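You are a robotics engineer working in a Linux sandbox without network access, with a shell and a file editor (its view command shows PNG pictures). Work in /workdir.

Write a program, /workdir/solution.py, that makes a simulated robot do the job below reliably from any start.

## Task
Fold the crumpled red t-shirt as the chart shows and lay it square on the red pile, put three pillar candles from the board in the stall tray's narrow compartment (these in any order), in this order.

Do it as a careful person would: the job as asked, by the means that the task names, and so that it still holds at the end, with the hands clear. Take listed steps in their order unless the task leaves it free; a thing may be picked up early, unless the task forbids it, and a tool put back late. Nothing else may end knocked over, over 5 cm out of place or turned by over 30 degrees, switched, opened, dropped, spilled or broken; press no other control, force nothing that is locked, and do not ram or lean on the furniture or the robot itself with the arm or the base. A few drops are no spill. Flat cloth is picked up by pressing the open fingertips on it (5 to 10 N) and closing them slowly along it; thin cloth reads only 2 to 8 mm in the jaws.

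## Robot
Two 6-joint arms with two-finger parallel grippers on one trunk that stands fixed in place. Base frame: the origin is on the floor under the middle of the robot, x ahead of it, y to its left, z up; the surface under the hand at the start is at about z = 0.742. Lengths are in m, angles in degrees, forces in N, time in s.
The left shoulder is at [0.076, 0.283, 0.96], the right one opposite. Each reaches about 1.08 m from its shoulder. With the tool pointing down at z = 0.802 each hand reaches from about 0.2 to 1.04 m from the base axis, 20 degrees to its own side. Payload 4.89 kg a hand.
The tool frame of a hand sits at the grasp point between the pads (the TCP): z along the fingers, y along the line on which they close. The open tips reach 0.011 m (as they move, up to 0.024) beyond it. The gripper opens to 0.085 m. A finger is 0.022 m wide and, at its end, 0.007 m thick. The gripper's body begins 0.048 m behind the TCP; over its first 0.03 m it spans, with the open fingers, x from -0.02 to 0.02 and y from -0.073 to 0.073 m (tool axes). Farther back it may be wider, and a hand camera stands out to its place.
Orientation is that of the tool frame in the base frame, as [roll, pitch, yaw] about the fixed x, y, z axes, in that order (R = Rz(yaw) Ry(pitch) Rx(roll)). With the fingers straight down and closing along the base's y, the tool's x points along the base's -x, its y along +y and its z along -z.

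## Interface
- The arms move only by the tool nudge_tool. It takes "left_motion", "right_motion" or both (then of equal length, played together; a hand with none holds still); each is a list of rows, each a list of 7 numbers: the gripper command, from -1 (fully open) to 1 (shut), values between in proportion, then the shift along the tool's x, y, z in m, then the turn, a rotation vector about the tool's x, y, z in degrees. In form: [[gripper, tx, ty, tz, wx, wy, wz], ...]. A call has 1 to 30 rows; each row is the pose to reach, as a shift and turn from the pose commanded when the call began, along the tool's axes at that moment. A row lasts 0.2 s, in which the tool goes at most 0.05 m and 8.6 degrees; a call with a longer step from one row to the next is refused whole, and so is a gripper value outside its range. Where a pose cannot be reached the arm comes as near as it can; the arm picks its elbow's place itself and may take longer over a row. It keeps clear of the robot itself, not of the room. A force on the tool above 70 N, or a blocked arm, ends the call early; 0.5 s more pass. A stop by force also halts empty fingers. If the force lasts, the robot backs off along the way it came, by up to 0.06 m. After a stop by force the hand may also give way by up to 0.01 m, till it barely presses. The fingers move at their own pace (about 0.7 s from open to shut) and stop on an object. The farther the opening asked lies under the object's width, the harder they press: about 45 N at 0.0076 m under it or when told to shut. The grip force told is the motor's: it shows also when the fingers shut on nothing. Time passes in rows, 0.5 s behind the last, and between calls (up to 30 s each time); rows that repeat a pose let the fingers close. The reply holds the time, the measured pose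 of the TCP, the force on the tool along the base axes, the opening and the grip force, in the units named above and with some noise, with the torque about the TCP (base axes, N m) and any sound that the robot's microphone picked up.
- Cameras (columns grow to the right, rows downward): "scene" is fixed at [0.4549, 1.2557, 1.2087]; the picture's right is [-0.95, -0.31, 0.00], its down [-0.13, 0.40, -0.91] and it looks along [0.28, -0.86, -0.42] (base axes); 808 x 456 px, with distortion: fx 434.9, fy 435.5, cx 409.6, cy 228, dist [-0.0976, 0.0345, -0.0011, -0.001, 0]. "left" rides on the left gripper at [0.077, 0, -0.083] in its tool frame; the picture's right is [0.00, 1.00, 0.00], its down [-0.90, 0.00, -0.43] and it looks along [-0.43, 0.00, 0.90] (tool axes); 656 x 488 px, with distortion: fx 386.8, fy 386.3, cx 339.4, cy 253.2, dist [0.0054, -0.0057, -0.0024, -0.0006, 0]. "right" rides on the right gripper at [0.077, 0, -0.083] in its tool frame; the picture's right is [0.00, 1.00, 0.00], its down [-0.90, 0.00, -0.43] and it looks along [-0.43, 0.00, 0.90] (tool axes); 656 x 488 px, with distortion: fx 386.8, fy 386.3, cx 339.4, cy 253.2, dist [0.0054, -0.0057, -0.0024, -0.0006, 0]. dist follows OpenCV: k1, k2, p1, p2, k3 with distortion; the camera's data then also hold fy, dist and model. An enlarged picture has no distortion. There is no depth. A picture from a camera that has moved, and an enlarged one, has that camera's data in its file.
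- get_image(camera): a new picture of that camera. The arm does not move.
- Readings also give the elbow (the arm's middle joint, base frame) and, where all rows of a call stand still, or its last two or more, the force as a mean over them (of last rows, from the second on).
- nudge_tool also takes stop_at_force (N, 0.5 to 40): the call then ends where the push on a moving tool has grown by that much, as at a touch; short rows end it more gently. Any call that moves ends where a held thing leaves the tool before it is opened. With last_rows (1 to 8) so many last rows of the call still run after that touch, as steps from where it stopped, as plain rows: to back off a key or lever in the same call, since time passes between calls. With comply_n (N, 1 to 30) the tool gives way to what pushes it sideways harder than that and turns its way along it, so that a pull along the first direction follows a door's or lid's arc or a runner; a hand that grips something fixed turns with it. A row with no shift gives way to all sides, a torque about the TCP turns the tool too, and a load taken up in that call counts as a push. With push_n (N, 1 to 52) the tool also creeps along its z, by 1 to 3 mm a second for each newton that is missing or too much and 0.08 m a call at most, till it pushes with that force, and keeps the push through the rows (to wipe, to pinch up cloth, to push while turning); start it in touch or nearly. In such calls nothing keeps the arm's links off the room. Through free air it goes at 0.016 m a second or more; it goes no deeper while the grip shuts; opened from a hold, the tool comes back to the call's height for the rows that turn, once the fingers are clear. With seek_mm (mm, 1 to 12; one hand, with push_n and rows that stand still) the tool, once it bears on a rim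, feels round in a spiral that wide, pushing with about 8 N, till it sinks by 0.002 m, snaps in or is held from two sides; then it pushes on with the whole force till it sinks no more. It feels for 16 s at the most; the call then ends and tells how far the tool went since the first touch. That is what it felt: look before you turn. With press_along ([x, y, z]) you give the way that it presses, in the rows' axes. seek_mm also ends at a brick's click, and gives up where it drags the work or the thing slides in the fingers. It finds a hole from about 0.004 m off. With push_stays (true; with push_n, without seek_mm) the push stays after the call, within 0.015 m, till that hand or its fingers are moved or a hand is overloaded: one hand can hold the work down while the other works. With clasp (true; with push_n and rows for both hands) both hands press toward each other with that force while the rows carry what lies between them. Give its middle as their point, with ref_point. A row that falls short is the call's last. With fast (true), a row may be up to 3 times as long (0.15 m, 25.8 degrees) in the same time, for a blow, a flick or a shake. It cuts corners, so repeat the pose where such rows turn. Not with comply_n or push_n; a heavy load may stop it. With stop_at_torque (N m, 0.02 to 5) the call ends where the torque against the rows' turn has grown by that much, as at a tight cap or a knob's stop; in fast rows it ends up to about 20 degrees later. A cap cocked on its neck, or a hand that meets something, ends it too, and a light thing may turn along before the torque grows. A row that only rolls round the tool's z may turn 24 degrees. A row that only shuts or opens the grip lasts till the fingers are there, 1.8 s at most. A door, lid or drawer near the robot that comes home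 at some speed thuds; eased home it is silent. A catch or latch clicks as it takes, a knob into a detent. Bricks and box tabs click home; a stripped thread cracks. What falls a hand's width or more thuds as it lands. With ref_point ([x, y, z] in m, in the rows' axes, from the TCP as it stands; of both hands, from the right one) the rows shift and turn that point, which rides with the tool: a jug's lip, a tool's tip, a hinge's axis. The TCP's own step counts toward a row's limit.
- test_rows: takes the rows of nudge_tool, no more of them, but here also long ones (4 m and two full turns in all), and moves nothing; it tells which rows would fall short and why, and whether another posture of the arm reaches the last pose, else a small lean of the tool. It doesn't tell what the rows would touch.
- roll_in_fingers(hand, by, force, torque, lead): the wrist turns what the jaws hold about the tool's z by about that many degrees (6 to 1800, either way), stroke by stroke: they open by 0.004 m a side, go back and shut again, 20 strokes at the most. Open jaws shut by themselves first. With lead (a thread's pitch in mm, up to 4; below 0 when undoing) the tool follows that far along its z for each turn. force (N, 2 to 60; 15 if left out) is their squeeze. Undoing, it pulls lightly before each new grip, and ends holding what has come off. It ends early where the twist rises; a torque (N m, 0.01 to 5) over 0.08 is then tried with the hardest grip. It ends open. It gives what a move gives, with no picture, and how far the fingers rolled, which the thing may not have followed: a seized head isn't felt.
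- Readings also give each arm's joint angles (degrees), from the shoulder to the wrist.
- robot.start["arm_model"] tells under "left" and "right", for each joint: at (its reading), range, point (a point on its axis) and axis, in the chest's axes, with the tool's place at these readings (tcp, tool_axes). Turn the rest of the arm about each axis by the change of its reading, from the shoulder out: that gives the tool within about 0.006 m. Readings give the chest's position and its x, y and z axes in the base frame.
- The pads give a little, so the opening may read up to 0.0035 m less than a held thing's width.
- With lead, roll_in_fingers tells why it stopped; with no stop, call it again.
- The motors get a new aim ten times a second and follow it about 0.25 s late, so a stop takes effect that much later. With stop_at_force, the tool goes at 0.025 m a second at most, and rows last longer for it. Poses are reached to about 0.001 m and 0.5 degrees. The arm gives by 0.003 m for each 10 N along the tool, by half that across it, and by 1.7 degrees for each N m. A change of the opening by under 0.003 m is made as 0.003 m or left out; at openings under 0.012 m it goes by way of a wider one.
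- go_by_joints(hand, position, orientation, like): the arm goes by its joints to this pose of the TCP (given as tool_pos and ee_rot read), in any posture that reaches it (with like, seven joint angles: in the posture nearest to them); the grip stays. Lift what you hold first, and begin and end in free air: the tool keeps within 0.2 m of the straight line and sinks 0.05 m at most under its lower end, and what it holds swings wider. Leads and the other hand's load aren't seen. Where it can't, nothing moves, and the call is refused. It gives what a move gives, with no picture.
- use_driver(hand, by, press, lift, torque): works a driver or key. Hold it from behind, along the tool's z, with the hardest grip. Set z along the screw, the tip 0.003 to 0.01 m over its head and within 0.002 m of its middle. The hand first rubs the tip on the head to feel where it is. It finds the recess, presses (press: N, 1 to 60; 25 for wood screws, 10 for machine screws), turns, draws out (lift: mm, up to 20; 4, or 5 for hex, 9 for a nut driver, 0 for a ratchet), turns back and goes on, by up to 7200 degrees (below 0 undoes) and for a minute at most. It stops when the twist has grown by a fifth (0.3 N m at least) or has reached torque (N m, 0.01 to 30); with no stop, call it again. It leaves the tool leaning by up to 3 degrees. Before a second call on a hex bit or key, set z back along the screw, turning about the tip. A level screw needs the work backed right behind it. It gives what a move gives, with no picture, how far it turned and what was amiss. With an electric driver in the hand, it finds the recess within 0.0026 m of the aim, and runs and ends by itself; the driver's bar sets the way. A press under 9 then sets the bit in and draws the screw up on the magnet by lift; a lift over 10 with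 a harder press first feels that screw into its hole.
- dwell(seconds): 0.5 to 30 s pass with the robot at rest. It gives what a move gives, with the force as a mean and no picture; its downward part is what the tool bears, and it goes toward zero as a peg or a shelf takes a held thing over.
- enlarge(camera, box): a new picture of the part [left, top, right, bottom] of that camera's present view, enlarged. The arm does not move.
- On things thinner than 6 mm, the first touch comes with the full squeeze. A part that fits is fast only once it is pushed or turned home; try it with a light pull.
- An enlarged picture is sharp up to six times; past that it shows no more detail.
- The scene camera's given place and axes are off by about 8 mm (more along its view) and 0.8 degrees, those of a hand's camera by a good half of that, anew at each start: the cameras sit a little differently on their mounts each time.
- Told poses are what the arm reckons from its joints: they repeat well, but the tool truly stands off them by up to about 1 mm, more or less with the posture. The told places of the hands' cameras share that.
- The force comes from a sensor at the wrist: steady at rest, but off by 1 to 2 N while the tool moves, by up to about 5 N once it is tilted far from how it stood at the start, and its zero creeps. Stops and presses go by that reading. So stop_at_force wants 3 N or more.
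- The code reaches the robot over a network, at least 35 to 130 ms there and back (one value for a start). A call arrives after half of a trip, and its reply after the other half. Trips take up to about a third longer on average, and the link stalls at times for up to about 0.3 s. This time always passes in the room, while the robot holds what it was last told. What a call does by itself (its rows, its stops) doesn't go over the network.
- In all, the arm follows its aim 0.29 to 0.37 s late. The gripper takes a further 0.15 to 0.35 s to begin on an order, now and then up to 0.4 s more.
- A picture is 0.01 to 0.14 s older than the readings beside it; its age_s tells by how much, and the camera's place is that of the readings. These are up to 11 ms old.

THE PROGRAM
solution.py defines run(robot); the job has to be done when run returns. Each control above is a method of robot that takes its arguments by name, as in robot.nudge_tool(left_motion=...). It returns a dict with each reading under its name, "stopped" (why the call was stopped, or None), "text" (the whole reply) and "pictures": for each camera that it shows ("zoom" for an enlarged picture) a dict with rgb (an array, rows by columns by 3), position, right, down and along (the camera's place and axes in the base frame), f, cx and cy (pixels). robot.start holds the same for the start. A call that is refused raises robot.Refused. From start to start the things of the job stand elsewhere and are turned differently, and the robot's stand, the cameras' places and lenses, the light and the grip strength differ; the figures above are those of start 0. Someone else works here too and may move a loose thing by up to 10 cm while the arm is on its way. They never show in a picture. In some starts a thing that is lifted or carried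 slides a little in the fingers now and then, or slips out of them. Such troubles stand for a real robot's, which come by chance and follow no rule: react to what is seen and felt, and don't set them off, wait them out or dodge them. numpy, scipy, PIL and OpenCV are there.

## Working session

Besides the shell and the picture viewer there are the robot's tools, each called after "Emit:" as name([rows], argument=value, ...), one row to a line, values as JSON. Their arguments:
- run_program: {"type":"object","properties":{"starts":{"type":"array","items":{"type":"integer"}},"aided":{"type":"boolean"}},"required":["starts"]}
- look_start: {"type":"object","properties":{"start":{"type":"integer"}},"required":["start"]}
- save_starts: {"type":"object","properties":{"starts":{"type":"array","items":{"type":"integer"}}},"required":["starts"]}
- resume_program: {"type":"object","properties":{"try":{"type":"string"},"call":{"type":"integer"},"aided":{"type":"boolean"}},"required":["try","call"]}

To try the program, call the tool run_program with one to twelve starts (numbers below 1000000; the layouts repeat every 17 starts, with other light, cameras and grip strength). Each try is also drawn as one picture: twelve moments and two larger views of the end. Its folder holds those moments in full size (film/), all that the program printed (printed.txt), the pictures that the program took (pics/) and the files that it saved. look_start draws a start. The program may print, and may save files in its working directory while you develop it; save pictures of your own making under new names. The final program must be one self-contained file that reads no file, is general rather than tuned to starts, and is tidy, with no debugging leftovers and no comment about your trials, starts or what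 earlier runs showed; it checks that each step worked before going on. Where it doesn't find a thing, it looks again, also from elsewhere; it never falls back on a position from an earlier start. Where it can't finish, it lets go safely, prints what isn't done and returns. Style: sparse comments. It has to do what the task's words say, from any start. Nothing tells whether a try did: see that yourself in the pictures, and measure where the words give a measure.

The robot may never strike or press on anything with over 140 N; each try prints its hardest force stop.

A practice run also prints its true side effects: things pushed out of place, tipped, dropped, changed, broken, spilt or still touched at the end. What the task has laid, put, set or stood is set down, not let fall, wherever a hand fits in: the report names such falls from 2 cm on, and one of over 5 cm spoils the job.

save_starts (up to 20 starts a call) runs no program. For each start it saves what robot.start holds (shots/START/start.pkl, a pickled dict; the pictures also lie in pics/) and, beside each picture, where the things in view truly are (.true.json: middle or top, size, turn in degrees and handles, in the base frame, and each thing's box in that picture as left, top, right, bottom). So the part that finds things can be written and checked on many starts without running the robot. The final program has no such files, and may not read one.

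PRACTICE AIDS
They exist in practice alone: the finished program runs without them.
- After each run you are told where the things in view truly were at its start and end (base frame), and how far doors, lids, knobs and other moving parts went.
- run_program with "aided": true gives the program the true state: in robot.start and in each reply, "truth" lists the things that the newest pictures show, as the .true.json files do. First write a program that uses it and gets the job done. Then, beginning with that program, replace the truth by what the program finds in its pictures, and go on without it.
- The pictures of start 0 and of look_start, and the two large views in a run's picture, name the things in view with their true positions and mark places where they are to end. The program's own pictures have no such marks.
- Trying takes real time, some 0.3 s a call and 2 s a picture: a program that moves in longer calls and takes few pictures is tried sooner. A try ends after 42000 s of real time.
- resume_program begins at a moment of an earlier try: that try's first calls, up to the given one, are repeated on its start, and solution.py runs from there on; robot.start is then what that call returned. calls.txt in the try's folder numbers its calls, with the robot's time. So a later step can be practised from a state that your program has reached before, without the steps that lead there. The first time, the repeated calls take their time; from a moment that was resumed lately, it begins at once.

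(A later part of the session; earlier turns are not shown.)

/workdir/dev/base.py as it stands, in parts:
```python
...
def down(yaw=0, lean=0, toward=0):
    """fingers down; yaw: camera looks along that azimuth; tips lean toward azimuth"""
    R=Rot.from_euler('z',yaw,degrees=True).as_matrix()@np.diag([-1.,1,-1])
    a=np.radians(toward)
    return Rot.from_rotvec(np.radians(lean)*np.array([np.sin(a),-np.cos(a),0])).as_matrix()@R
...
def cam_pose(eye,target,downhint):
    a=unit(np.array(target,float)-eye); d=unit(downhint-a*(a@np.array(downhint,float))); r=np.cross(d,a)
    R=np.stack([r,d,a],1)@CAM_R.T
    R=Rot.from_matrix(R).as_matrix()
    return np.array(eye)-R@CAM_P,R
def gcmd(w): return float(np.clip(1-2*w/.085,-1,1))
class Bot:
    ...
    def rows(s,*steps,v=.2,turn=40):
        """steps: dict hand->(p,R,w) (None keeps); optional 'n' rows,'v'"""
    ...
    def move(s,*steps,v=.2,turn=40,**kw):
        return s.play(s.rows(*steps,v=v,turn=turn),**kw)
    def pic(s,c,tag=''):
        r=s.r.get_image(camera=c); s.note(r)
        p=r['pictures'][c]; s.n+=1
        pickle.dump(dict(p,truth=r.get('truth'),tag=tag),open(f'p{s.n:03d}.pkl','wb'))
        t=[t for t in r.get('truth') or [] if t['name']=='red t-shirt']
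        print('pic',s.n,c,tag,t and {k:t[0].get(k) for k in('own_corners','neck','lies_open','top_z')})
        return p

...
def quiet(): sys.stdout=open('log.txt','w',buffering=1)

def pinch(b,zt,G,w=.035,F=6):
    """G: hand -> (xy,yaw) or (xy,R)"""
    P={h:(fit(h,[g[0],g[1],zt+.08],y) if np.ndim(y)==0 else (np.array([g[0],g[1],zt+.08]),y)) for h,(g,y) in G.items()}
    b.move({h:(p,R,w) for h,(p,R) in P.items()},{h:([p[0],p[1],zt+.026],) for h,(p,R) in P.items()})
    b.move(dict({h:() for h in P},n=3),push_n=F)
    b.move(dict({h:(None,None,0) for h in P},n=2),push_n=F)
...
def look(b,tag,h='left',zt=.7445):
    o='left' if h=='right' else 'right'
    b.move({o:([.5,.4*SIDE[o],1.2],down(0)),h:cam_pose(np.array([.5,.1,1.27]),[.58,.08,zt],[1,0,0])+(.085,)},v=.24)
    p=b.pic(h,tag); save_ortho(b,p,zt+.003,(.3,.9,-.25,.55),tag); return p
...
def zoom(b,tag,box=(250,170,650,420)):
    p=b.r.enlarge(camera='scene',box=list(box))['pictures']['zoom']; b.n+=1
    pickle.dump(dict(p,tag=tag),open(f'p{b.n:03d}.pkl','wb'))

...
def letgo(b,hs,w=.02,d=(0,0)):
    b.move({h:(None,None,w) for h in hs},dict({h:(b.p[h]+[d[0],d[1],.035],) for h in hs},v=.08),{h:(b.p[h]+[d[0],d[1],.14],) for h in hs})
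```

```bash
cd /workdir && python3 dev/sheet.py 020 2 720 2 3 4 6 && cut -c1-360 runs/020_start37/log.txt
```

```text
[move] t=180.6 real=2 stop=None l: p=[0.4094, 0.2995, 0.9998] F=[0.3, -0.2, 0.0] w=0.0853 g=0.0 r: p=[0.4107, 0.0005, 0.9983] F=[-0.1, -0.8, 0.1] w=0.0205 g=0.0 []
[move] t=182.7 real=8 stop=None l: p=[0.3893, 0.2081, 0.7722] F=[-0.8, 0.4, 6.8] w=0.0295 g=0.2 r: p=[0.3808, 0.0657, 0.7739] F=[-0.6, -0.2, 9.4] w=0.031 g=0.5 []
[move] t=184.0 real=21 stop=None l: p=[0.3895, 0.2081, 0.7723] F=[-0.21, -0.17, 4.91] w=0.0295 g=0.5 r: p=[0.3807, 0.0655, 0.7742] F=[-0.4, -0.49, 7.54] w=0.0302 g=0.0 []
[move] t=185.7 real=43 stop=None l: p=[0.3899, 0.2083, 0.7734] F=[1.2, -0.31, 6.88] w=0.0036 g=25.0 r: p=[0.3807, 0.0652, 0.7747] F=[0.22, -2.04, 6.02] w=0.0032 g=24.8 []
[move] t=188.2 real=70 stop=None l: p=[0.5788, 0.1994, 0.9117] F=[0.0, -0.7, -0.6] w=0.0032 g=24.9 r: p=[0.5796, 0.0568, 0.9188] F=[-0.7, -1.1, -0.2] w=0.0032 g=24.5 []
[move] t=191.0 real=98 stop=None l: p=[0.7687, 0.1904, 0.789] F=[0.8, -0.7, 0.6] w=0.0032 g=24.8 r: p=[0.7762, 0.0482, 0.7878] F=[-0.1, -1.3, 0.8] w=0.0032 g=24.7 []
[move] t=193.6 real=118 stop=None l: p=[0.7992, 0.19, 0.928] F=[0.1, -0.4, -0.9] w=0.0202 g=0.0 r: p=[0.8069, 0.0487, 0.9277] F=[0.0, -1.2, -0.4] w=0.0202 g=0.1 []
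[move] t=196.1 real=120 stop=None r: p=[0.6994, -0.2, 1.1004] F=[-0.1, -0.7, 0.2] w=0.0202 g=0.1 []
[move] t=199.2 real=123 stop=None l: p=[0.5504, 0.0954, 1.1689] F=[0.6, 0.5, -0.2] w=0.085 g=0.1 r: p=[0.4996, -0.3995, 1.2012] F=[0.2, -0.2, 0.2] w=0.0202 g=0.1 []
pic 5 left side {'own_corners': [[0.79, 0.146, 0.756], [0.773, 0.056, 0.76], [0.72, 0.094, 0.766], [0.741, 0.246, 0.751]], 'neck': [0.816, 0.102, 0.746], 'lies_open': 0.28, 'top_z': 0.796}
```

View /tmp/a.png

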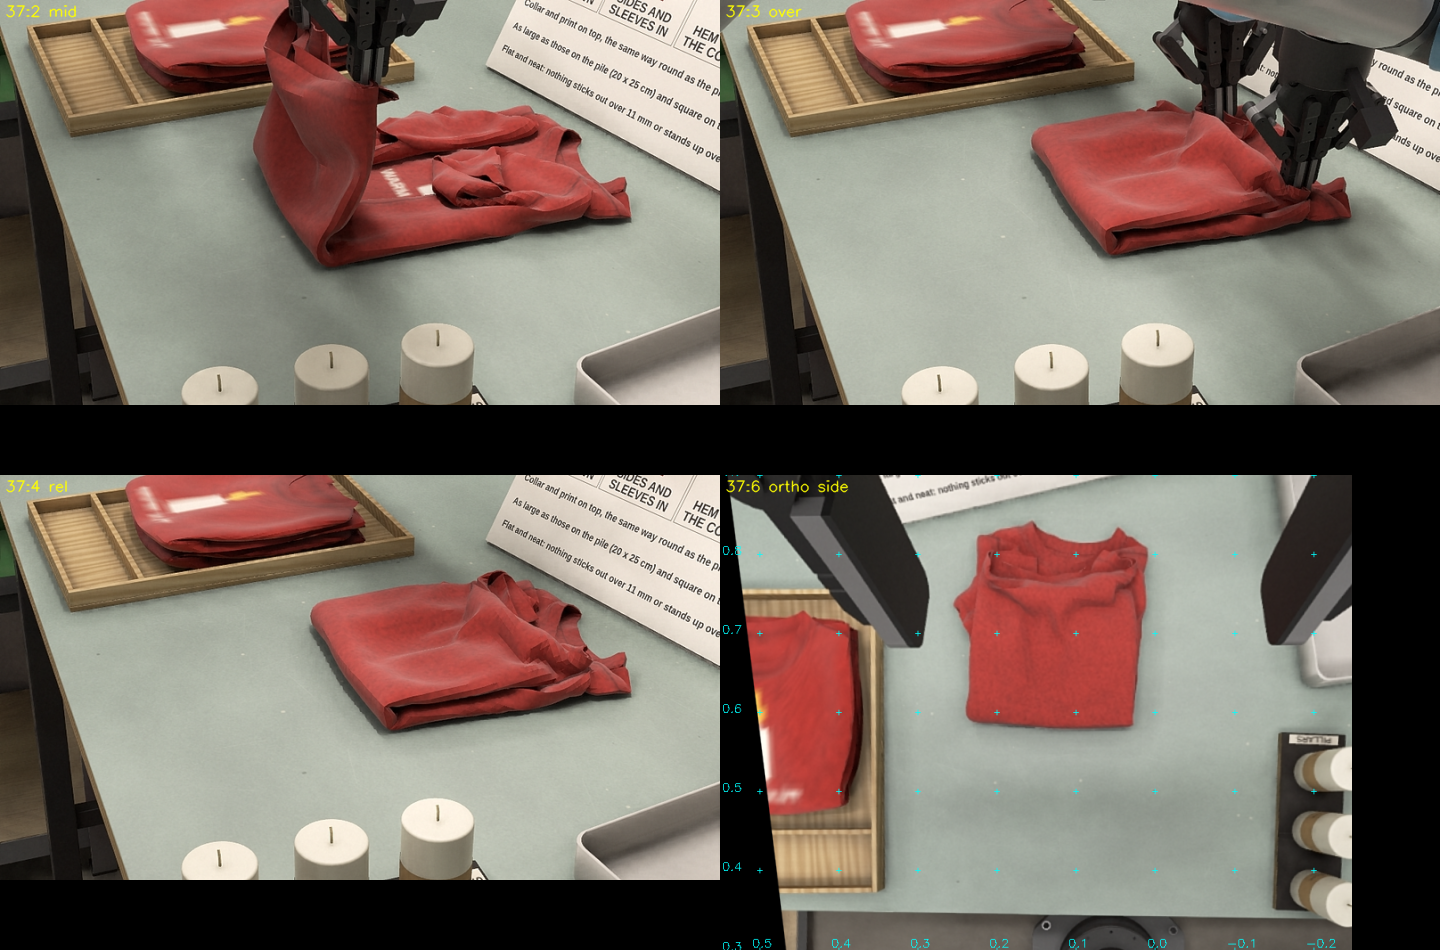

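```bash
cd /workdir && tail -1 runs/020_start37/calls.txt && cat > solution.py <<'E'
import sys,os; sys.path.insert(0,'/workdir/dev')
from base import *
def run(robot):
    quiet()
    b=Bot(robot); zt=.7445
    B=(230,60,620,330)
    b.move({'right':cam_pose(np.array([.62,-.25,1.0]),[.62,.2,.85],[0,0,-1]),'left':([.6,0.13,1.0],down(-90))})
    g=[.588+.016,.13]
    pinch(b,zt,{'left':(g,down(-90,6,0))},w=.055)
    zoom(b,'pinch',B)
    b.move({'left':([.63,.13,zt+.13],)}); zoom(b,'lift',B)
    b.move({'left':([.7,.13,zt+.24],)},{'left':([.72,.13,zt+.34],)},{'n':4}); zoom(b,'hang',B)
    b.move({'left':(None,down(0))},{'n':2}); zoom(b,'turn',B)
    b.move({'left':([.75,.46,zt+.34],down(90))},{'n':4}); zoom(b,'above',B)
    b.move({'left':([.75,.46,zt+.27],)},{'left':([.66,.46,zt+.24],)},{'left':([.58,.46,zt+.16],down(90,20,0))}); zoom(b,'half',B)
    b.move({'left':([.49,.46,zt+.085],down(90,30,0))}); zoom(b,'laid',B)
    letgo(b,['left'],w=.04,d=(-.03,0)); zoom(b,'rel',B)
    b.move({'left':cam_pose(np.array([.55,.46,1.15]),[.62,.46,zt],[-1,0,0])+(.085,)})
    b.pic('left','top')
E
```

```text
102 199.3 s get_image
```

Emit:
resume_program(try="020_start37", call=102, aided=true)

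```text
start 37: the program ran to its end; ended at 232 s after 21 calls; force stops 0; side effects: none; picture: runs/021_start37/film.png
truly, at the start (base frame, m): red t-shirt middle [0.814, -0.25, 0.771], its own corners (two of the hem, then the upper outer ends) [[0.799, -0.33, 0.75], [0.701, -0.188, 0.75], [0.83, -0.183, 0.749], [0.83, -0.269, 0.749]], the middle of its top edge [0.832, -0.18, 0.75], 19% lying open; pillar candle middle [0.458, -0.192, 0.791], turned 88.0 degrees; stall tray's narrow compartment top [0.419, 0.458, 0.75], turned -89.0 degrees; pillar candle middle [0.53, -0.194, 0.791], turned 88.0 degrees; pillar candle middle [0.386, -0.19, 0.791], turned 88.0 degrees; folding chart middle [0.972, 0.158, 0.877], turned -77.0 degrees; plastic tray middle [0.796, -0.266, 0.762], turned -82.0 degrees; folded red t-shirt middle [0.594, 0.46, 0.781], turned -89.0 degrees; board middle [0.468, -0.192, 0.749], turned 88.0 degrees
truly, at the end (base frame, m): red t-shirt middle [0.603, 0.462, 0.81], its own corners (two of the hem, then the upper outer ends) [[0.663, 0.411, 0.795], [0.658, 0.502, 0.806], [0.617, 0.479, 0.802], [0.72, 0.385, 0.758]], the middle of its top edge [0.696, 0.454, 0.798], 25% lying open; pillar candle middle [0.458, -0.192, 0.791], turned 88.0 degrees; stall tray's narrow compartment top [0.419, 0.458, 0.75], turned -89.0 degrees; pillar candle middle [0.53, -0.194, 0.791], turned 88.0 degrees; pillar candle middle [0.386, -0.19, 0.791], turned 88.0 degrees; board middle [0.468, -0.192, 0.749], turned 88.0 degrees; folded red t-shirt middle [0.594, 0.46, 0.781], turned -89.0 degrees; plastic tray middle [0.796, -0.266, 0.762], turned -82.0 degrees; folded red t-shirt middle [0.602, 0.463, 0.761], turned -90.0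 degrees; stall tray middle [0.563, 0.46, 0.755], turned -89.0 degrees
```

```bash
cd /workdir && python3 dev/sheet.py 021 3 530 && cut -c1-360 runs/021_start37/log.txt
```

```text
[move] t=203.2 real=2 stop=None l: p=[0.5995, 0.1303, 0.9997] F=[0.2, -0.2, -0.1] w=0.085 g=0.0 r: p=[0.6213, -0.1578, 0.9329] F=[3.5, 0.2, 0.0] w=0.0202 g=0.0 []
[move] t=205.3 real=7 stop=None l: p=[0.6049, 0.1301, 0.7707] F=[0.0, -0.3, 0.3] w=0.0547 g=0.1 []
[move] t=206.6 real=20 stop=None l: p=[0.6059, 0.13, 0.7674] F=[-0.51, -1.57, 2.88] w=0.0554 g=1.3 []
[move] t=209.3 real=53 stop=None l: p=[0.6066, 0.1307, 0.7713] F=[0.56, -0.5, 7.35] w=0.0065 g=13.9 []
[move] t=211.3 real=80 stop=None l: p=[0.6293, 0.1298, 0.8709] F=[0.3, -0.9, -0.8] w=0.005 g=25.1 []
[move] t=214.3 real=113 stop=None l: p=[0.7198, 0.13, 1.0849] F=[0.21, -0.8, -0.89] w=0.005 g=25.2 []
[move] t=217.8 real=146 stop=None l: p=[0.7202, 0.13, 1.0848] F=[0.31, -0.73, -0.92] w=0.005 g=25.0 []
[move] t=221.8 real=201 stop=None l: p=[0.7482, 0.4603, 1.084] F=[0.36, -0.43, -0.78] w=0.005 g=24.6 []
[move] t=224.3 real=241 stop=None l: p=[0.5791, 0.4593, 0.9046] F=[1.0, -1.5, -0.2] w=0.005 g=25.0 []
[move] t=225.7 real=271 stop=None l: p=[0.4906, 0.4599, 0.8299] F=[1.5, -1.7, 0.2] w=0.005 g=24.3 []
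[move] t=228.5 real=296 stop=None l: p=[0.4597, 0.4603, 0.9701] F=[0.8, -1.9, -0.4] w=0.04 g=0.0 []
[move] t=231.9 real=299 stop=None l: p=[0.5359, 0.4602, 1.0374] F=[0.8, -1.9, 0.2] w=0.0853 g=0.0 []
pic 9 left top {'own_corners': [[0.663, 0.411, 0.795], [0.658, 0.502, 0.806], [0.617, 0.479, 0.802], [0.72, 0.385, 0.758]], 'neck': [0.696, 0.454, 0.798], 'lies_open': 0.25, 'top_z': 0.848}
```

View /tmp/a.png

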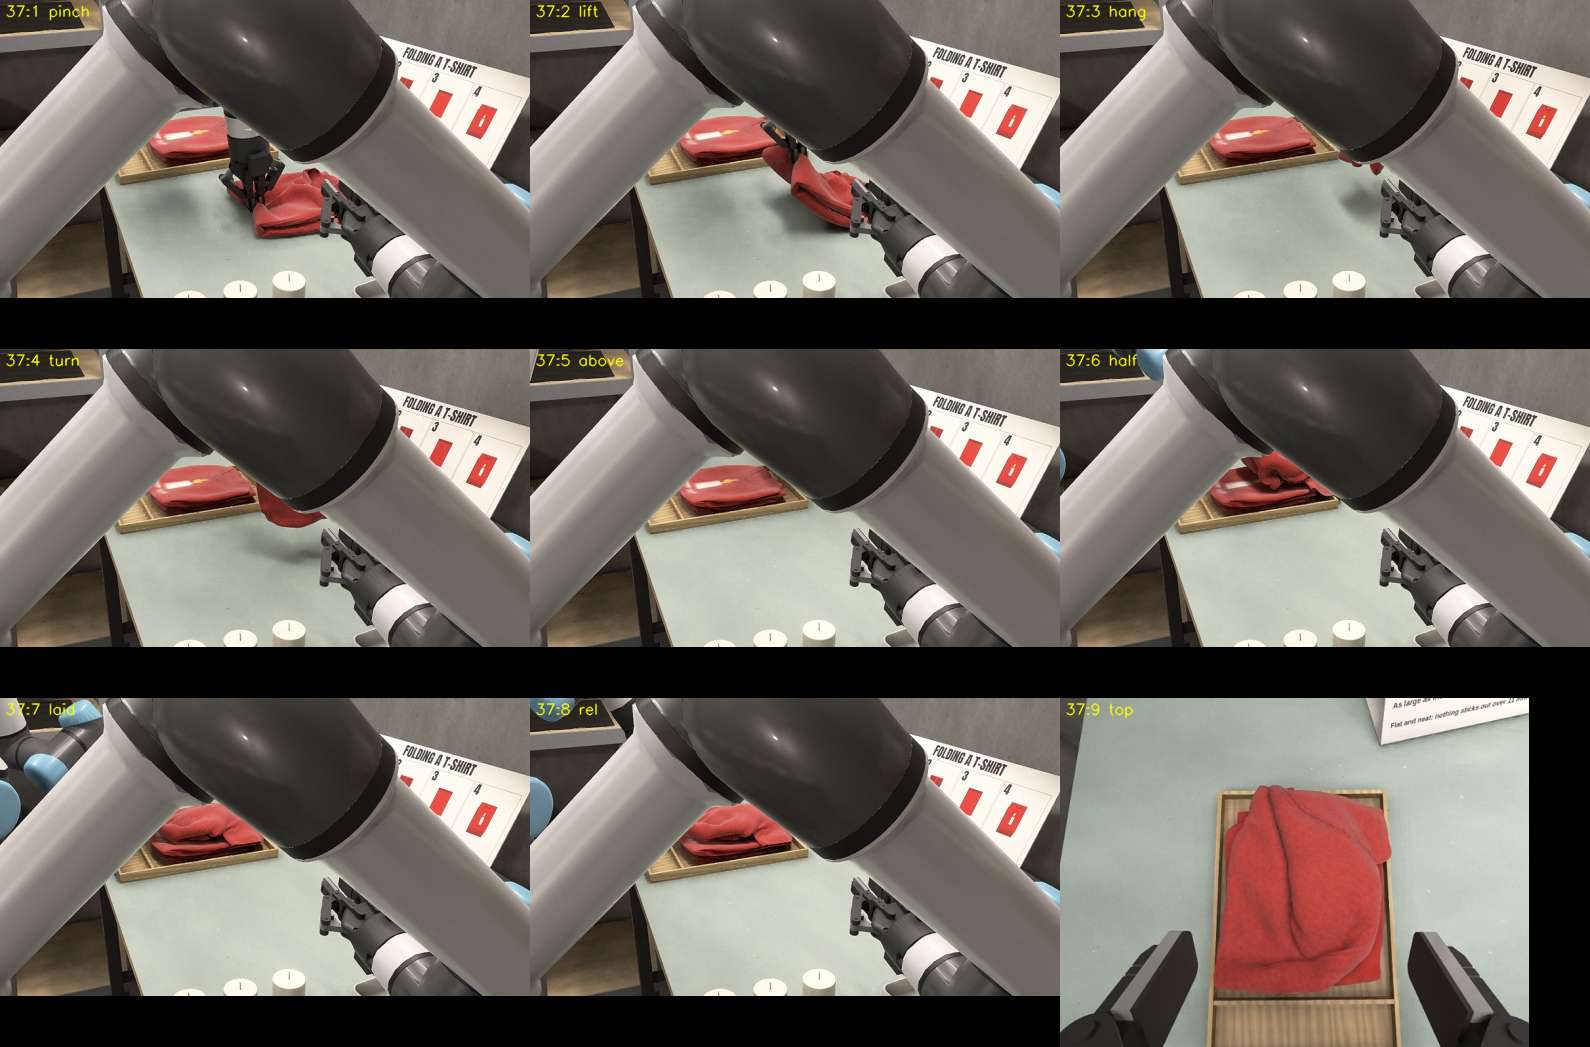

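```bash
cd /workdir && cat > dev/truth.py <<'E'
import json,glob,numpy as np
def things(s):
    T={}
    for f in glob.glob(f'/workdir/shots/{s}/pics/*.true.json'):
        for t in json.load(open(f))['things']:
            L=T.setdefault(t['name'],[])
            k=t.get('centre',t.get('top'))
            if not any(np.allclose(k,u.get('centre',u.get('top')),atol=.003) for u in L): L.append(t)
    return T
E
python3 - <<'E'
import sys; sys.path.insert(0,'/workdir/dev')
from truth import *
np.set_printoptions(precision=2,suppress=True,linewidth=200)
BL=np.array([.06,.42]);BR=np.array([.06,-.42])
for s in range(17):
    T=things(s)
    p=max(T['folded red t-shirt'],key=lambda t:t['centre'][2]); c=np.array(p['centre'][:2]); a=np.radians(p['yaw']+90)
    u=np.array([np.cos(a),np.sin(a)]); u*=np.sign(u[0]); v=np.array([-u[1],u[0]])
    d=lambda q,B:np.linalg.norm(q-B)
    out=f"{s:2d} pile {c} yaw {np.degrees(np.arctan2(u[1],u[0])):4.0f} "
    for sh in (0,.1,.2):
        cc=c-sh*v
        out+=f"| sh{sh}: far R {d(cc+.12*u-.07*v,BR):.2f} L {d(cc+.12*u+.07*v,BL):.2f} near R {d(cc-.11*u-.07*v,BR):.2f} L {d(cc-.11*u+.07*v,BL):.2f} "
    f=c-.37*v-.25*u
    out+=f"|| free front {f} sh.R {d(f+.43*u-.14*v,BR):.2f} sh.L {d(f+.43*u+.14*v,BL):.2f}"
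    print(out)
E
```

```text
Traceback (most recent call last):
  File "<stdin>", line 7, in <module>
KeyError: 'folded red t-shirt'
```

```bash
cd /workdir && python3 - <<'E'
import sys; sys.path.insert(0,'/workdir/dev')
from truth import *
np.set_printoptions(precision=2,suppress=True,linewidth=200)
BL=np.array([.06,.42]);BR=np.array([.06,-.42])
for s in range(17):
    T=things(s)
    if 'folded red t-shirt' not in T: print(s,list(T)); continue
    p=max(T['folded red t-shirt'],key=lambda t:t['centre'][2]); c=np.array(p['centre'][:2]); a=np.radians(p['yaw']+90)
    u=np.array([np.cos(a),np.sin(a)]); u*=np.sign(u[0]); v=np.array([-u[1],u[0]])
    d=lambda q,B:np.linalg.norm(q-B)
    out=f"{s:2d} pile {c} yaw {np.degrees(np.arctan2(u[1],u[0])):4.0f} "
    for sh in (0,.15):
        cc=c-sh*v
        out+=f"| sh{sh}: far R {d(cc+.12*u-.07*v,BR):.2f} L {d(cc+.12*u+.07*v,BL):.2f} near R {d(cc-.11*u-.07*v,BR):.2f} L {d(cc-.11*u+.07*v,BL):.2f} "
    f=c-.37*v-.25*u
    out+=f"|| free front {f} sh.R {d(f+.43*u-.14*v,BR):.2f} sh.L {d(f+.43*u+.14*v,BL):.2f}"
    print(out)
E
ls shots/0/pics
```

```text
0 ['red t-shirt', 'pillar candle', "stall tray's narrow compartment", 'board', 'plastic tray']
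 1 pile [0.65 0.41] yaw    5 | sh0: far R 1.05 L 0.71 near R 0.89 L 0.48 | sh0.15: far R 0.96 L 0.72 near R 0.78 L 0.50 || free front [0.43 0.02] sh.R 0.88 sh.L 0.82
2 ['red t-shirt', 'pillar candle', "stall tray's narrow compartment", 'board']
 3 pile [0.59 0.46] yaw    1 | sh0: far R 1.04 L 0.66 near R 0.91 L 0.44 | sh0.15: far R 0.93 L 0.66 near R 0.78 L 0.43 || free front [0.35 0.09] sh.R 0.81 sh.L 0.74
4 ['red t-shirt', 'pillar candle', "stall tray's narrow compartment", 'board', 'plastic tray']
5 ['red t-shirt', 'pillar candle', "stall tray's narrow compartment", 'plastic tray', 'board']
 6 pile [0.94 0.35] yaw  -40 | sh0: far R 1.13 L 1.02 near R 1.09 L 0.84 | sh0.15: far R 0.98 L 0.94 near R 0.94 L 0.74 || free front [0.51 0.23] sh.R 0.74 sh.L 0.94
 7 pile [0.55 0.33] yaw   10 | sh0: far R 0.93 L 0.60 near R 0.77 L 0.37 | sh0.15: far R 0.85 L 0.64 near R 0.66 L 0.44 || free front [ 0.37 -0.08] sh.R 0.80 sh.L 0.76
 8 pile [0.65 0.79] yaw   -7 | sh0: far R 1.32 L 0.83 near R 1.25 L 0.66 | sh0.15: far R 1.19 L 0.75 near R 1.10 L 0.56 || free front [0.35 0.45] sh.R 0.98 sh.L 0.75
9 ['red t-shirt', 'pillar candle', "stall tray's narrow compartment", 'board']
10 ['red t-shirt', 'pillar candle', "stall tray's narrow compartment", 'plastic tray', 'board']
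11 ['red t-shirt', 'pillar candle', "stall tray's narrow compartment", 'plastic tray', 'board']
12 ['red t-shirt', 'pillar candle', "stall tray's narrow compartment", 'board', 'plastic tray', 'folding chart']
13 pile [0.57 0.42] yaw   21 | sh0: far R 1.05 L 0.61 near R 0.86 L 0.39 | sh0.15: far R 0.98 L 0.66 near R 0.77 L 0.45 || free front [ 0.47 -0.01] sh.R 0.97 sh.L 0.78
14 ['red t-shirt', 'pillar candle', "stall tray's narrow compartment"]
15 ['red t-shirt', 'pillar candle', "stall tray's narrow compartment", 'board']
16 ['red t-shirt', 'pillar candle', "stall tray's narrow compartment", 'board', 'plastic tray']
000_left.json
000_left.png
000_left.true.json
000_right.json
000_right.png
000_right.true.json
000_scene.json
000_scene.png
000_scene.true.json
```

```bash
cd /workdir && python3 - <<'E'
import sys; sys.path.insert(0,'/workdir/dev')
from truth import *
np.set_printoptions(precision=2,suppress=True,linewidth=200)
BL=np.array([.06,.42]);BR=np.array([.06,-.42])
for s in range(17):
    T=things(s)
    p=T["stall tray's narrow compartment"][0]; a=np.radians(p['yaw']+90)
    u=np.array([np.cos(a),np.sin(a)]); u*=np.sign(u[0]); v=np.array([-u[1],u[0]]); c=np.array(p['top'][:2])+.175*u
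    d=lambda q,B:np.linalg.norm(q-B)
    out=f"{s:2d} pile {c} yaw {np.degrees(np.arctan2(u[1],u[0])):4.0f} "
    for sh in (0,.15):
        cc=c-sh*v
        out+=f"| sh{sh}: far R {d(cc+.12*u-.07*v,BR):.2f} L {d(cc+.12*u+.07*v,BL):.2f} near R {d(cc-.11*u-.07*v,BR):.2f} L {d(cc-.11*u+.07*v,BL):.2f} "
    f=c-.37*v-.25*u
    out+=f"|| free front {f} sh.R {d(f+.43*u-.14*v,BR):.2f} sh.L {d(f+.43*u+.14*v,BL):.2f}"
    print(out)
E
```

```text
 0 pile [0.86 0.7 ] yaw  -12 | sh0: far R 1.37 L 0.99 near R 1.27 L 0.80 | sh0.15: far R 1.24 L 0.92 near R 1.13 L 0.71 || free front [0.54 0.39] sh.R 1.05 sh.L 0.93
 1 pile [0.65 0.41] yaw    5 | sh0: far R 1.05 L 0.71 near R 0.89 L 0.48 | sh0.15: far R 0.96 L 0.72 near R 0.78 L 0.50 || free front [0.43 0.02] sh.R 0.88 sh.L 0.82
 2 pile [0.91 0.2 ] yaw  -12 | sh0: far R 1.09 L 1.00 near R 0.93 L 0.77 | sh0.15: far R 1.00 L 1.00 near R 0.82 L 0.78 || free front [ 0.59 -0.11] sh.R 0.92 sh.L 1.09
 3 pile [0.59 0.46] yaw    1 | sh0: far R 1.04 L 0.66 near R 0.91 L 0.44 | sh0.15: far R 0.93 L 0.66 near R 0.79 L 0.43 || free front [0.35 0.09] sh.R 0.81 sh.L 0.74
 4 pile [0.71 0.43] yaw  -19 | sh0: far R 1.06 L 0.79 near R 0.98 L 0.58 | sh0.15: far R 0.92 L 0.75 near R 0.83 L 0.52 || free front [0.36 0.17] sh.R 0.73 sh.L 0.79
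 5 pile [1.1  0.39] yaw  -51 | sh0: far R 1.26 L 1.18 near R 1.25 L 1.03 | sh0.15: far R 1.11 L 1.07 near R 1.10 L 0.91 || free front [0.66 0.35] sh.R 0.84 sh.L 1.03
 6 pile [0.94 0.36] yaw  -40 | sh0: far R 1.13 L 1.02 near R 1.09 L 0.84 | sh0.15: far R 0.98 L 0.94 near R 0.94 L 0.74 || free front [0.51 0.23] sh.R 0.74 sh.L 0.94
 7 pile [0.55 0.33] yaw    9 | sh0: far R 0.93 L 0.60 near R 0.77 L 0.37 | sh0.15: far R 0.84 L 0.64 near R 0.66 L 0.44 || free front [ 0.36 -0.08] sh.R 0.79 sh.L 0.76
 8 pile [0.65 0.79] yaw   -8 | sh0: far R 1.32 L 0.83 near R 1.25 L 0.67 | sh0.15: far R 1.19 L 0.75 near R 1.10 L 0.56 || free front [0.35 0.46] sh.R 0.97 sh.L 0.74
 9 pile [0.88 0.14] yaw  -10 | sh0: far R 1.04 L 0.97 near R 0.87 L 0.75 | sh0.15: far R 0.96 L 1.00 near R 0.76 L 0.77 || free front [ 0.57 -0.18] sh.R 0.91 sh.L 1.09
10 pile [0.95 0.32] yaw  -49 | sh0: far R 1.09 L 1.03 near R 1.09 L 0.87 | sh0.15: far R 0.94 L 0.94 near R 0.94 L 0.76 || free front [0.5  0.27] sh.R 0.68 sh.L 0.92
11 pile [0.73 0.4 ] yaw   -9 | sh0: far R 1.07 L 0.80 near R 0.95 L 0.58 | sh0.15: far R 0.96 L 0.79 near R 0.82 L 0.56 || free front [0.43 0.08] sh.R 0.82 sh.L 0.86
12 pile [0.64 0.45] yaw  -16 | sh0: far R 1.02 L 0.71 near R 0.95 L 0.51 | sh0.15: far R 0.89 L 0.67 near R 0.80 L 0.45 || free front [0.29 0.16] sh.R 0.69 sh.L 0.73
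13 pile [0.57 0.42] yaw   20 | sh0: far R 1.05 L 0.61 near R 0.86 L 0.39 | sh0.15: far R 0.98 L 0.66 near R 0.77 L 0.45 || free front [ 0.47 -0.01] sh.R 0.96 sh.L 0.78
14 pile [0.95 0.27] yaw  -20 | sh0: far R 1.14 L 1.03 near R 1.01 L 0.81 | sh0.15: far R 1.03 L 1.01 near R 0.88 L 0.78 || free front [0.58 0.01] sh.R 0.89 sh.L 1.06
15 pile [0.88 0.17] yaw  -20 | sh0: far R 1.03 L 0.98 near R 0.89 L 0.75 | sh0.15: far R 0.92 L 0.97 near R 0.76 L 0.74 || free front [ 0.51 -0.09] sh.R 0.81 sh.L 1.05
16 pile [0.5  0.41] yaw   20 | sh0: far R 0.99 L 0.54 near R 0.81 L 0.31 | sh0.15: far R 0.91 L 0.58 near R 0.72 L 0.38 || free front [ 0.39 -0.02] sh.R 0.89 sh.L 0.71
```

```bash
cd /workdir && cat > solution.py <<'E'
import sys,os; sys.path.insert(0,'/workdir/dev')
from base import *
def run(robot):
    quiet()
    b=Bot(robot); zt=.7445
    B=(230,150,500,330)
    L='left'
    b.move({L:([.63,0.13,1.0],down(0),.08)},{L:([.63,.13,zt+.024],)})
    b.move({L:(),'n':2},push_n=3)
    b.move({L:([.63-.27,.13,b.p[L][2]],)},v=.1)
    zoom(b,'dragged',B)
    b.move({L:(b.p[L]+[0,0,.1],)}); zoom(b,'up',B)
    look(b,'edge')
E
```

```text
(no output)
```

Emit:
resume_program(try="020_start37", call=102, aided=true)

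```text
start 37: the program ran to its end; ended at 211 s after 8 calls; force stops 0; side effects: none; picture: runs/022_start37/film.png
truly, at the start (base frame, m): red t-shirt middle [0.814, -0.25, 0.771], its own corners (two of the hem, then the upper outer ends) [[0.799, -0.33, 0.75], [0.701, -0.188, 0.75], [0.83, -0.183, 0.749], [0.83, -0.269, 0.749]], the middle of its top edge [0.832, -0.18, 0.75], 19% lying open; pillar candle middle [0.458, -0.192, 0.791], turned 88.0 degrees; stall tray's narrow compartment top [0.419, 0.458, 0.75], turned -89.0 degrees; pillar candle middle [0.53, -0.194, 0.791], turned 88.0 degrees; pillar candle middle [0.386, -0.19, 0.791], turned 88.0 degrees; folding chart middle [0.972, 0.158, 0.877], turned -77.0 degrees; plastic tray middle [0.796, -0.266, 0.762], turned -82.0 degrees; folded red t-shirt middle [0.594, 0.46, 0.781], turned -89.0 degrees; board middle [0.468, -0.192, 0.749], turned 88.0 degrees
truly, at the end (base frame, m): red t-shirt middle [0.431, 0.127, 0.757], its own corners (two of the hem, then the upper outer ends) [[0.522, 0.151, 0.756], [0.509, 0.062, 0.762], [0.454, 0.098, 0.766], [0.473, 0.249, 0.75]], the middle of its top edge [0.553, 0.108, 0.746], 29% lying open; pillar candle middle [0.458, -0.192, 0.791], turned 88.0 degrees; stall tray's narrow compartment top [0.419, 0.458, 0.75], turned -89.0 degrees; pillar candle middle [0.53, -0.194, 0.791], turned 88.0 degrees; pillar candle middle [0.386, -0.19, 0.791], turned 88.0 degrees
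```

```bash
cd /workdir && python3 dev/sheet.py 022 2 700 && cut -c1-360 runs/022_start37/log.txt
```

```text
[move] t=202.2 real=6 stop=None l: p=[0.6301, 0.1298, 0.7689] F=[0.3, 0.2, 2.0] w=0.0803 g=0.9 []
[move] t=203.3 real=16 stop=None l: p=[0.63, 0.1298, 0.7684] F=[0.32, -0.1, 1.98] w=0.0803 g=1.1 []
[move] t=206.8 real=52 stop=None l: p=[0.3599, 0.1303, 0.7688] F=[0.9, -0.7, 1.1] w=0.0799 g=0.2 []
[move] t=208.2 real=62 stop=None l: p=[0.3598, 0.1305, 0.8683] F=[0.2, -0.2, -0.3] w=0.0799 g=0.0 []
[move] t=210.6 real=64 stop=None l: p=[0.5512, 0.0962, 1.1679] F=[0.0, -0.1, -0.2] w=0.085 g=0.1 r: p=[0.5013, -0.3998, 1.1995] F=[-0.1, -0.7, 0.0] w=0.0202 g=0.0 []
pic 3 left edge {'own_corners': [[0.522, 0.151, 0.756], [0.509, 0.062, 0.762], [0.454, 0.098, 0.766], [0.473, 0.249, 0.75]], 'neck': [0.553, 0.108, 0.746], 'lies_open': 0.29, 'top_z': 0.795}
```

View /tmp/a.png

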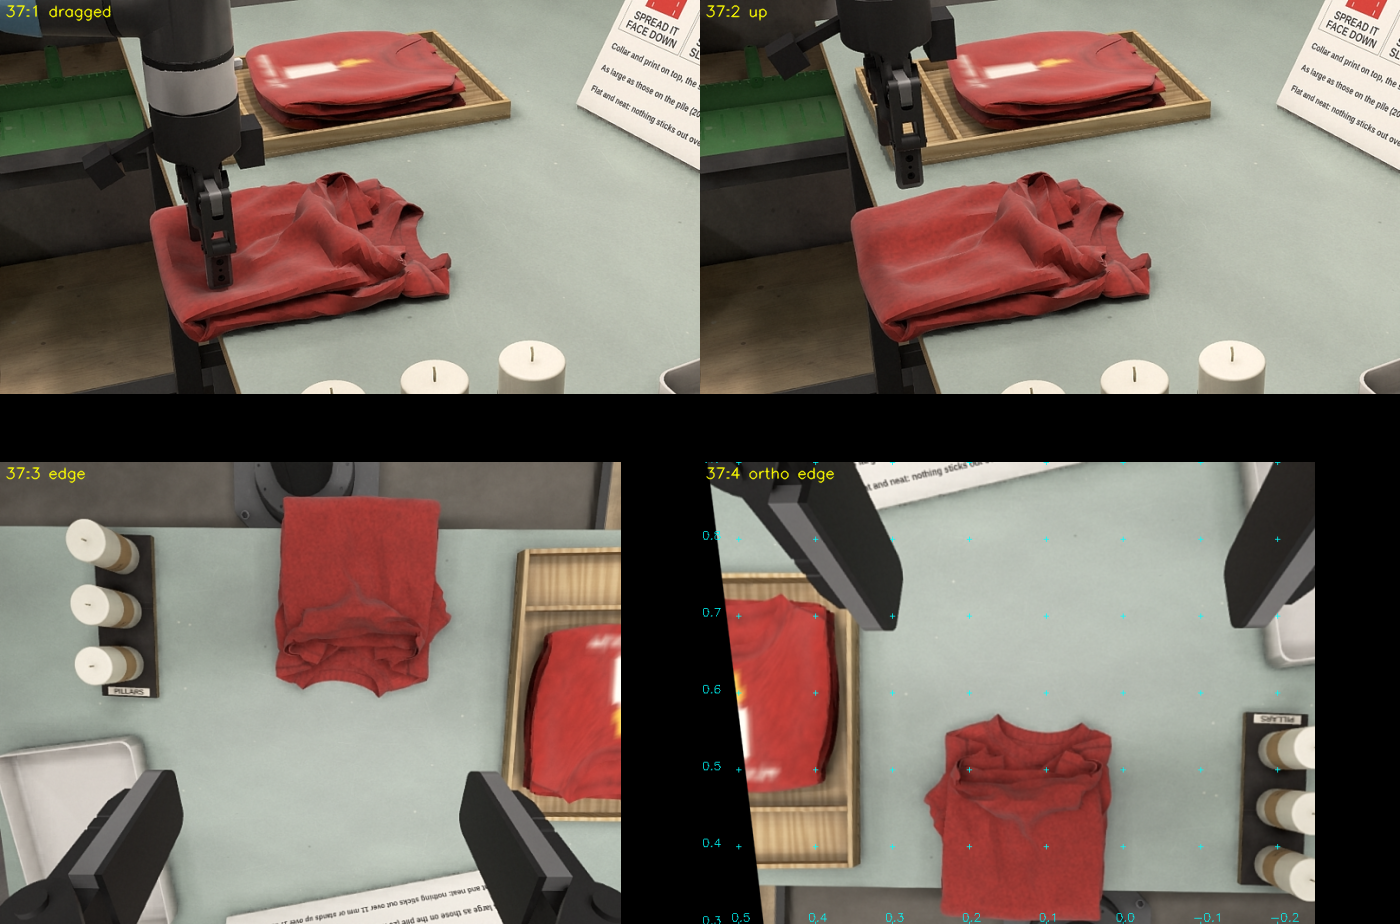

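```bash
cd /workdir && tail -1 runs/022_start37/calls.txt && cat > solution.py <<'E'
import sys,os; sys.path.insert(0,'/workdir/dev')
from base import *
def ok(b,h,*steps):
    t=b.rows(*steps)[h]
    r=b.r.test_rows(**{h+'_motion':[[gcmd(w),*map(float,b.R[h].T@(p-b.p[h])),*map(float,Rot.from_matrix(b.R[h].T@R).as_rotvec(degrees=True))] for p,R,w in t]})
    print(r['text'][:300]); return not any('short' in k for k in r)
def run(robot):
    quiet()
    b=Bot(robot); zt=.7445
    B=(200,20,620,330)
    L='left'
    b.move({L:([.42,0.133,.95],down(-90,20,0),.06),'right':cam_pose(np.array([.75,-.25,1.2]),[.5,.2,.9],[0.5,-1,0])+(.085,)})
    tip=np.array([.339,.133,zt+.004])
    for lean in (60,50,40,30,20):
        R=down(-90,lean,0); p=tip-.024*R[:,2]
        st=[{L:(p+[-.03,0,.03],R)},{L:(p+[-.01,0,0],)},{L:(p+[.004,0,0],)}]
        if ok(b,L,*st): break
    print('lean',lean)
    b.move(*st); zoom(b,'at',(200,200,450,350))
    b.move({L:(None,None,0)}); zoom(b,'shut',(200,200,450,350))
    b.move({L:([.37,.133,zt+.13],down(-90,20,0))},{L:([.47,.133,zt+.26],down(-90))},{L:([.52,.133,zt+.34],)},{'n':4}); zoom(b,'hang',B); b.pic('right','hang')
    b.move({L:(None,down(0))},{'n':2},turn=25); zoom(b,'turn',B); b.pic('right','turn')
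    b.move({L:([.6,.3,zt+.36],down(90))},{'n':4},turn=25); zoom(b,'turn2',B); b.pic('right','turn2')
E
```

```text
110 210.6 s get_image
```

Emit:
resume_program(try="022_start37", call=110, aided=true)

```text
start 37: the program ran to its end; ended at 233 s after 17 calls; force stops 0; side effects: shop tee is still touched; picture: runs/023_start37/film.png
truly, at the start (base frame, m): red t-shirt middle [0.814, -0.25, 0.771], its own corners (two of the hem, then the upper outer ends) [[0.799, -0.33, 0.75], [0.701, -0.188, 0.75], [0.83, -0.183, 0.749], [0.83, -0.269, 0.749]], the middle of its top edge [0.832, -0.18, 0.75], 19% lying open; pillar candle middle [0.458, -0.192, 0.791], turned 88.0 degrees; stall tray's narrow compartment top [0.419, 0.458, 0.75], turned -89.0 degrees; pillar candle middle [0.53, -0.194, 0.791], turned 88.0 degrees; pillar candle middle [0.386, -0.19, 0.791], turned 88.0 degrees; folding chart middle [0.972, 0.158, 0.877], turned -77.0 degrees; plastic tray middle [0.796, -0.266, 0.762], turned -82.0 degrees; folded red t-shirt middle [0.594, 0.46, 0.781], turned -89.0 degrees; board middle [0.468, -0.192, 0.749], turned 88.0 degrees
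truly, at the end (base frame, m): red t-shirt middle [0.602, 0.3, 0.968], its own corners (two of the hem, then the upper outer ends) [[0.53, 0.282, 0.871], [0.582, 0.336, 0.897], [0.571, 0.325, 0.959], [0.6, 0.23, 0.839]], the middle of its top edge [0.574, 0.29, 0.847], 11% lying open; pillar candle middle [0.458, -0.192, 0.791], turned 88.0 degrees; stall tray's narrow compartment top [0.419, 0.458, 0.75], turned -89.0 degrees; pillar candle middle [0.53, -0.194, 0.791], turned 88.0 degrees; pillar candle middle [0.386, -0.19, 0.791], turned 88.0 degrees; folded red t-shirt middle [0.594, 0.46, 0.781], turned -89.0 degrees; folded red t-shirt middle [0.602, 0.463, 0.761], turned -90.0 degrees; plastic tray middle [0.796, -0.266, 0.762], turned -82.0 degrees; stall tray middle [0.563, 0.46, 0.755], turned -89.0 degrees; board middle [0.468, -0.192, 0.749], turned 88.0 degrees
```

```bash
cd /workdir && ASP=.75 python3 dev/sheet.py 023 3 530 && cut -c1-360 runs/023_start37/log.txt
```

```text
[move] t=214.2 real=2 stop=None l: p=[0.4197, 0.1326, 0.9508] F=[0.6, -1.2, -0.2] w=0.0601 g=0.0 r: p=[0.7112, -0.1851, 1.1173] F=[3.1, -0.9, 0.2] w=0.0853 g=0.0 []
left hand would fall short: row 6, 7, 8 (row 6: the arm would meet the robot's body; short by 0.016 m and 3.0 degrees; no clear posture reaches the last pose from here; it does with the tool turned by [0.0, 15.0, 0.0] degrees about the base axes)
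left hand would fall short: row 7, 8 (row 7: the arm would meet the robot's body; short by 0.011 m and 0.0 degrees; no clear posture reaches the last pose from here; it does with the tool turned by [0.0, 15.0, 0.0] degrees about the base axes)
every row is in reach
lean 40
[move] t=216.4 real=6 stop=None l: p=[0.3278, 0.1328, 0.7661] F=[0.5, -2.1, 0.5] w=0.0601 g=0.1 []
[move] t=218.4 real=23 stop=None l: p=[0.3279, 0.1328, 0.7673] F=[0.88, -2.25, 1.35] w=0.0047 g=24.7 []
[move] t=222.2 real=60 stop=None l: p=[0.5201, 0.1328, 1.0837] F=[0.27, -0.58, -0.6] w=0.0043 g=24.7 []
pic 4 right hang {'own_corners': [[0.587, 0.158, 0.851], [0.54, 0.102, 0.88], [0.551, 0.108, 0.941], [0.517, 0.203, 0.822]], 'neck': [0.544, 0.147, 0.827], 'lies_open': 0.11, 'top_z': 1.087}
[move] t=227.2 real=110 stop=None l: p=[0.5203, 0.1329, 1.0834] F=[0.17, -0.8, -0.85] w=0.0043 g=24.6 []
pic 6 right turn {'own_corners': [[0.5, 0.202, 0.85], [0.555, 0.153, 0.878], [0.546, 0.164, 0.938], [0.453, 0.132, 0.819]], 'neck': [0.51, 0.158, 0.826], 'lies_open': 0.11, 'top_z': 1.087}
[move] t=232.5 real=156 stop=None l: p=[0.6004, 0.2993, 1.1045] F=[0.45, -0.79, -0.94] w=0.0043 g=24.7 []
pic 8 right turn2 {'own_corners': [[0.53, 0.282, 0.871], [0.582, 0.336, 0.897], [0.571, 0.326, 0.959], [0.602, 0.229, 0.839]], 'neck': [0.574, 0.29, 0.847], 'lies_open': 0.11, 'top_z': 1.108}
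```

View /tmp/a.png

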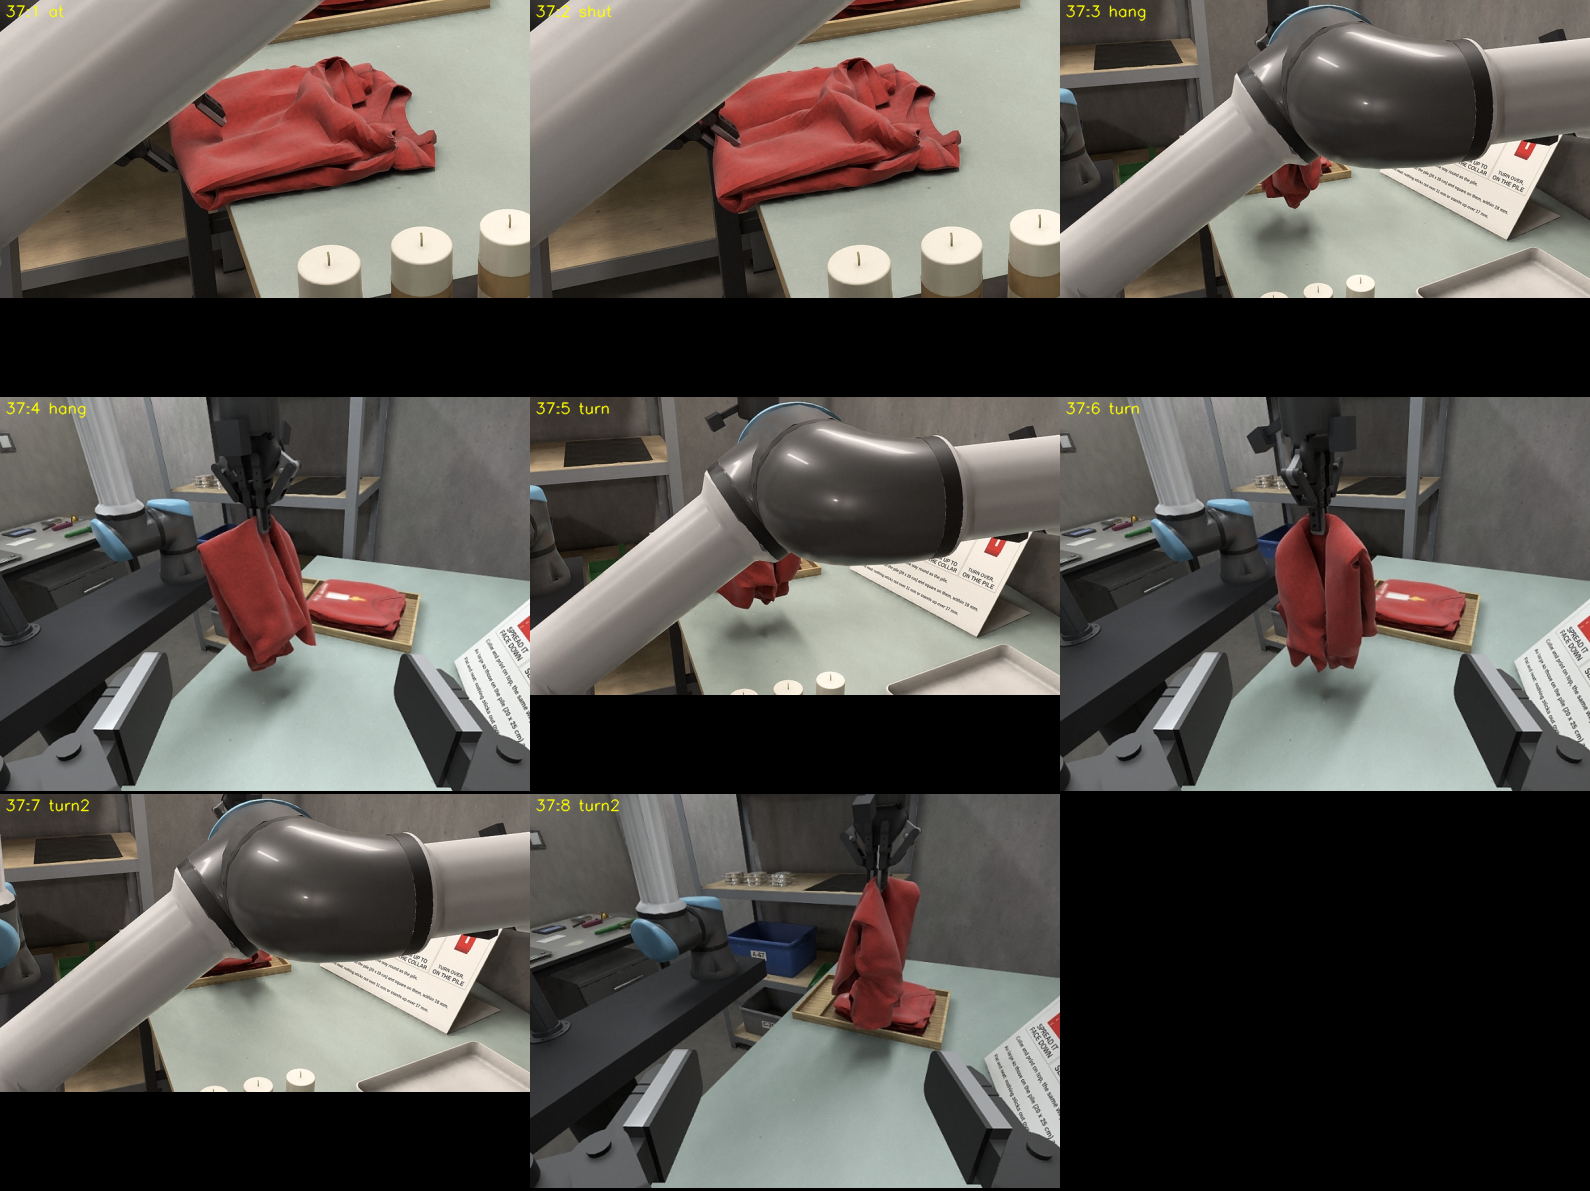

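```bash
cd /workdir && tail -1 runs/023_start37/calls.txt && cat > solution.py <<'E'
import sys,os; sys.path.insert(0,'/workdir/dev')
from base import *
def run(robot):
    quiet()
    b=Bot(robot); zt=.7445
    L='left'
    def z(tag,box=(230,130,560,380)):
        p=b.r.enlarge(camera='right',box=list(box))['pictures']['zoom']; b.n+=1
        pickle.dump(dict(p,tag=tag),open(f'p{b.n:03d}.pkl','wb'))
    b.move({'left':([.78,.46,zt+.34],down(90))},{'n':2}); z('above',(200,40,600,340))
    b.move({'left':([.78,.46,zt+.285],)},{'left':([.66,.46,zt+.25],)}); z('a')
    b.move({'left':([.58,.46,zt+.16],down(90,30,0))}); z('half')
    b.move({'left':([.49,.46,zt+.075],down(90,50,0))}); z('laid')
    letgo(b,['left'],w=.04,d=(-.04,0)); z('rel')
    b.move({'left':cam_pose(np.array([.55,.46,1.15]),[.62,.46,zt],[-1,0,0])+(.085,)})
    b.pic('left','top')
E
```

```text
127 232.6 s get_image
```

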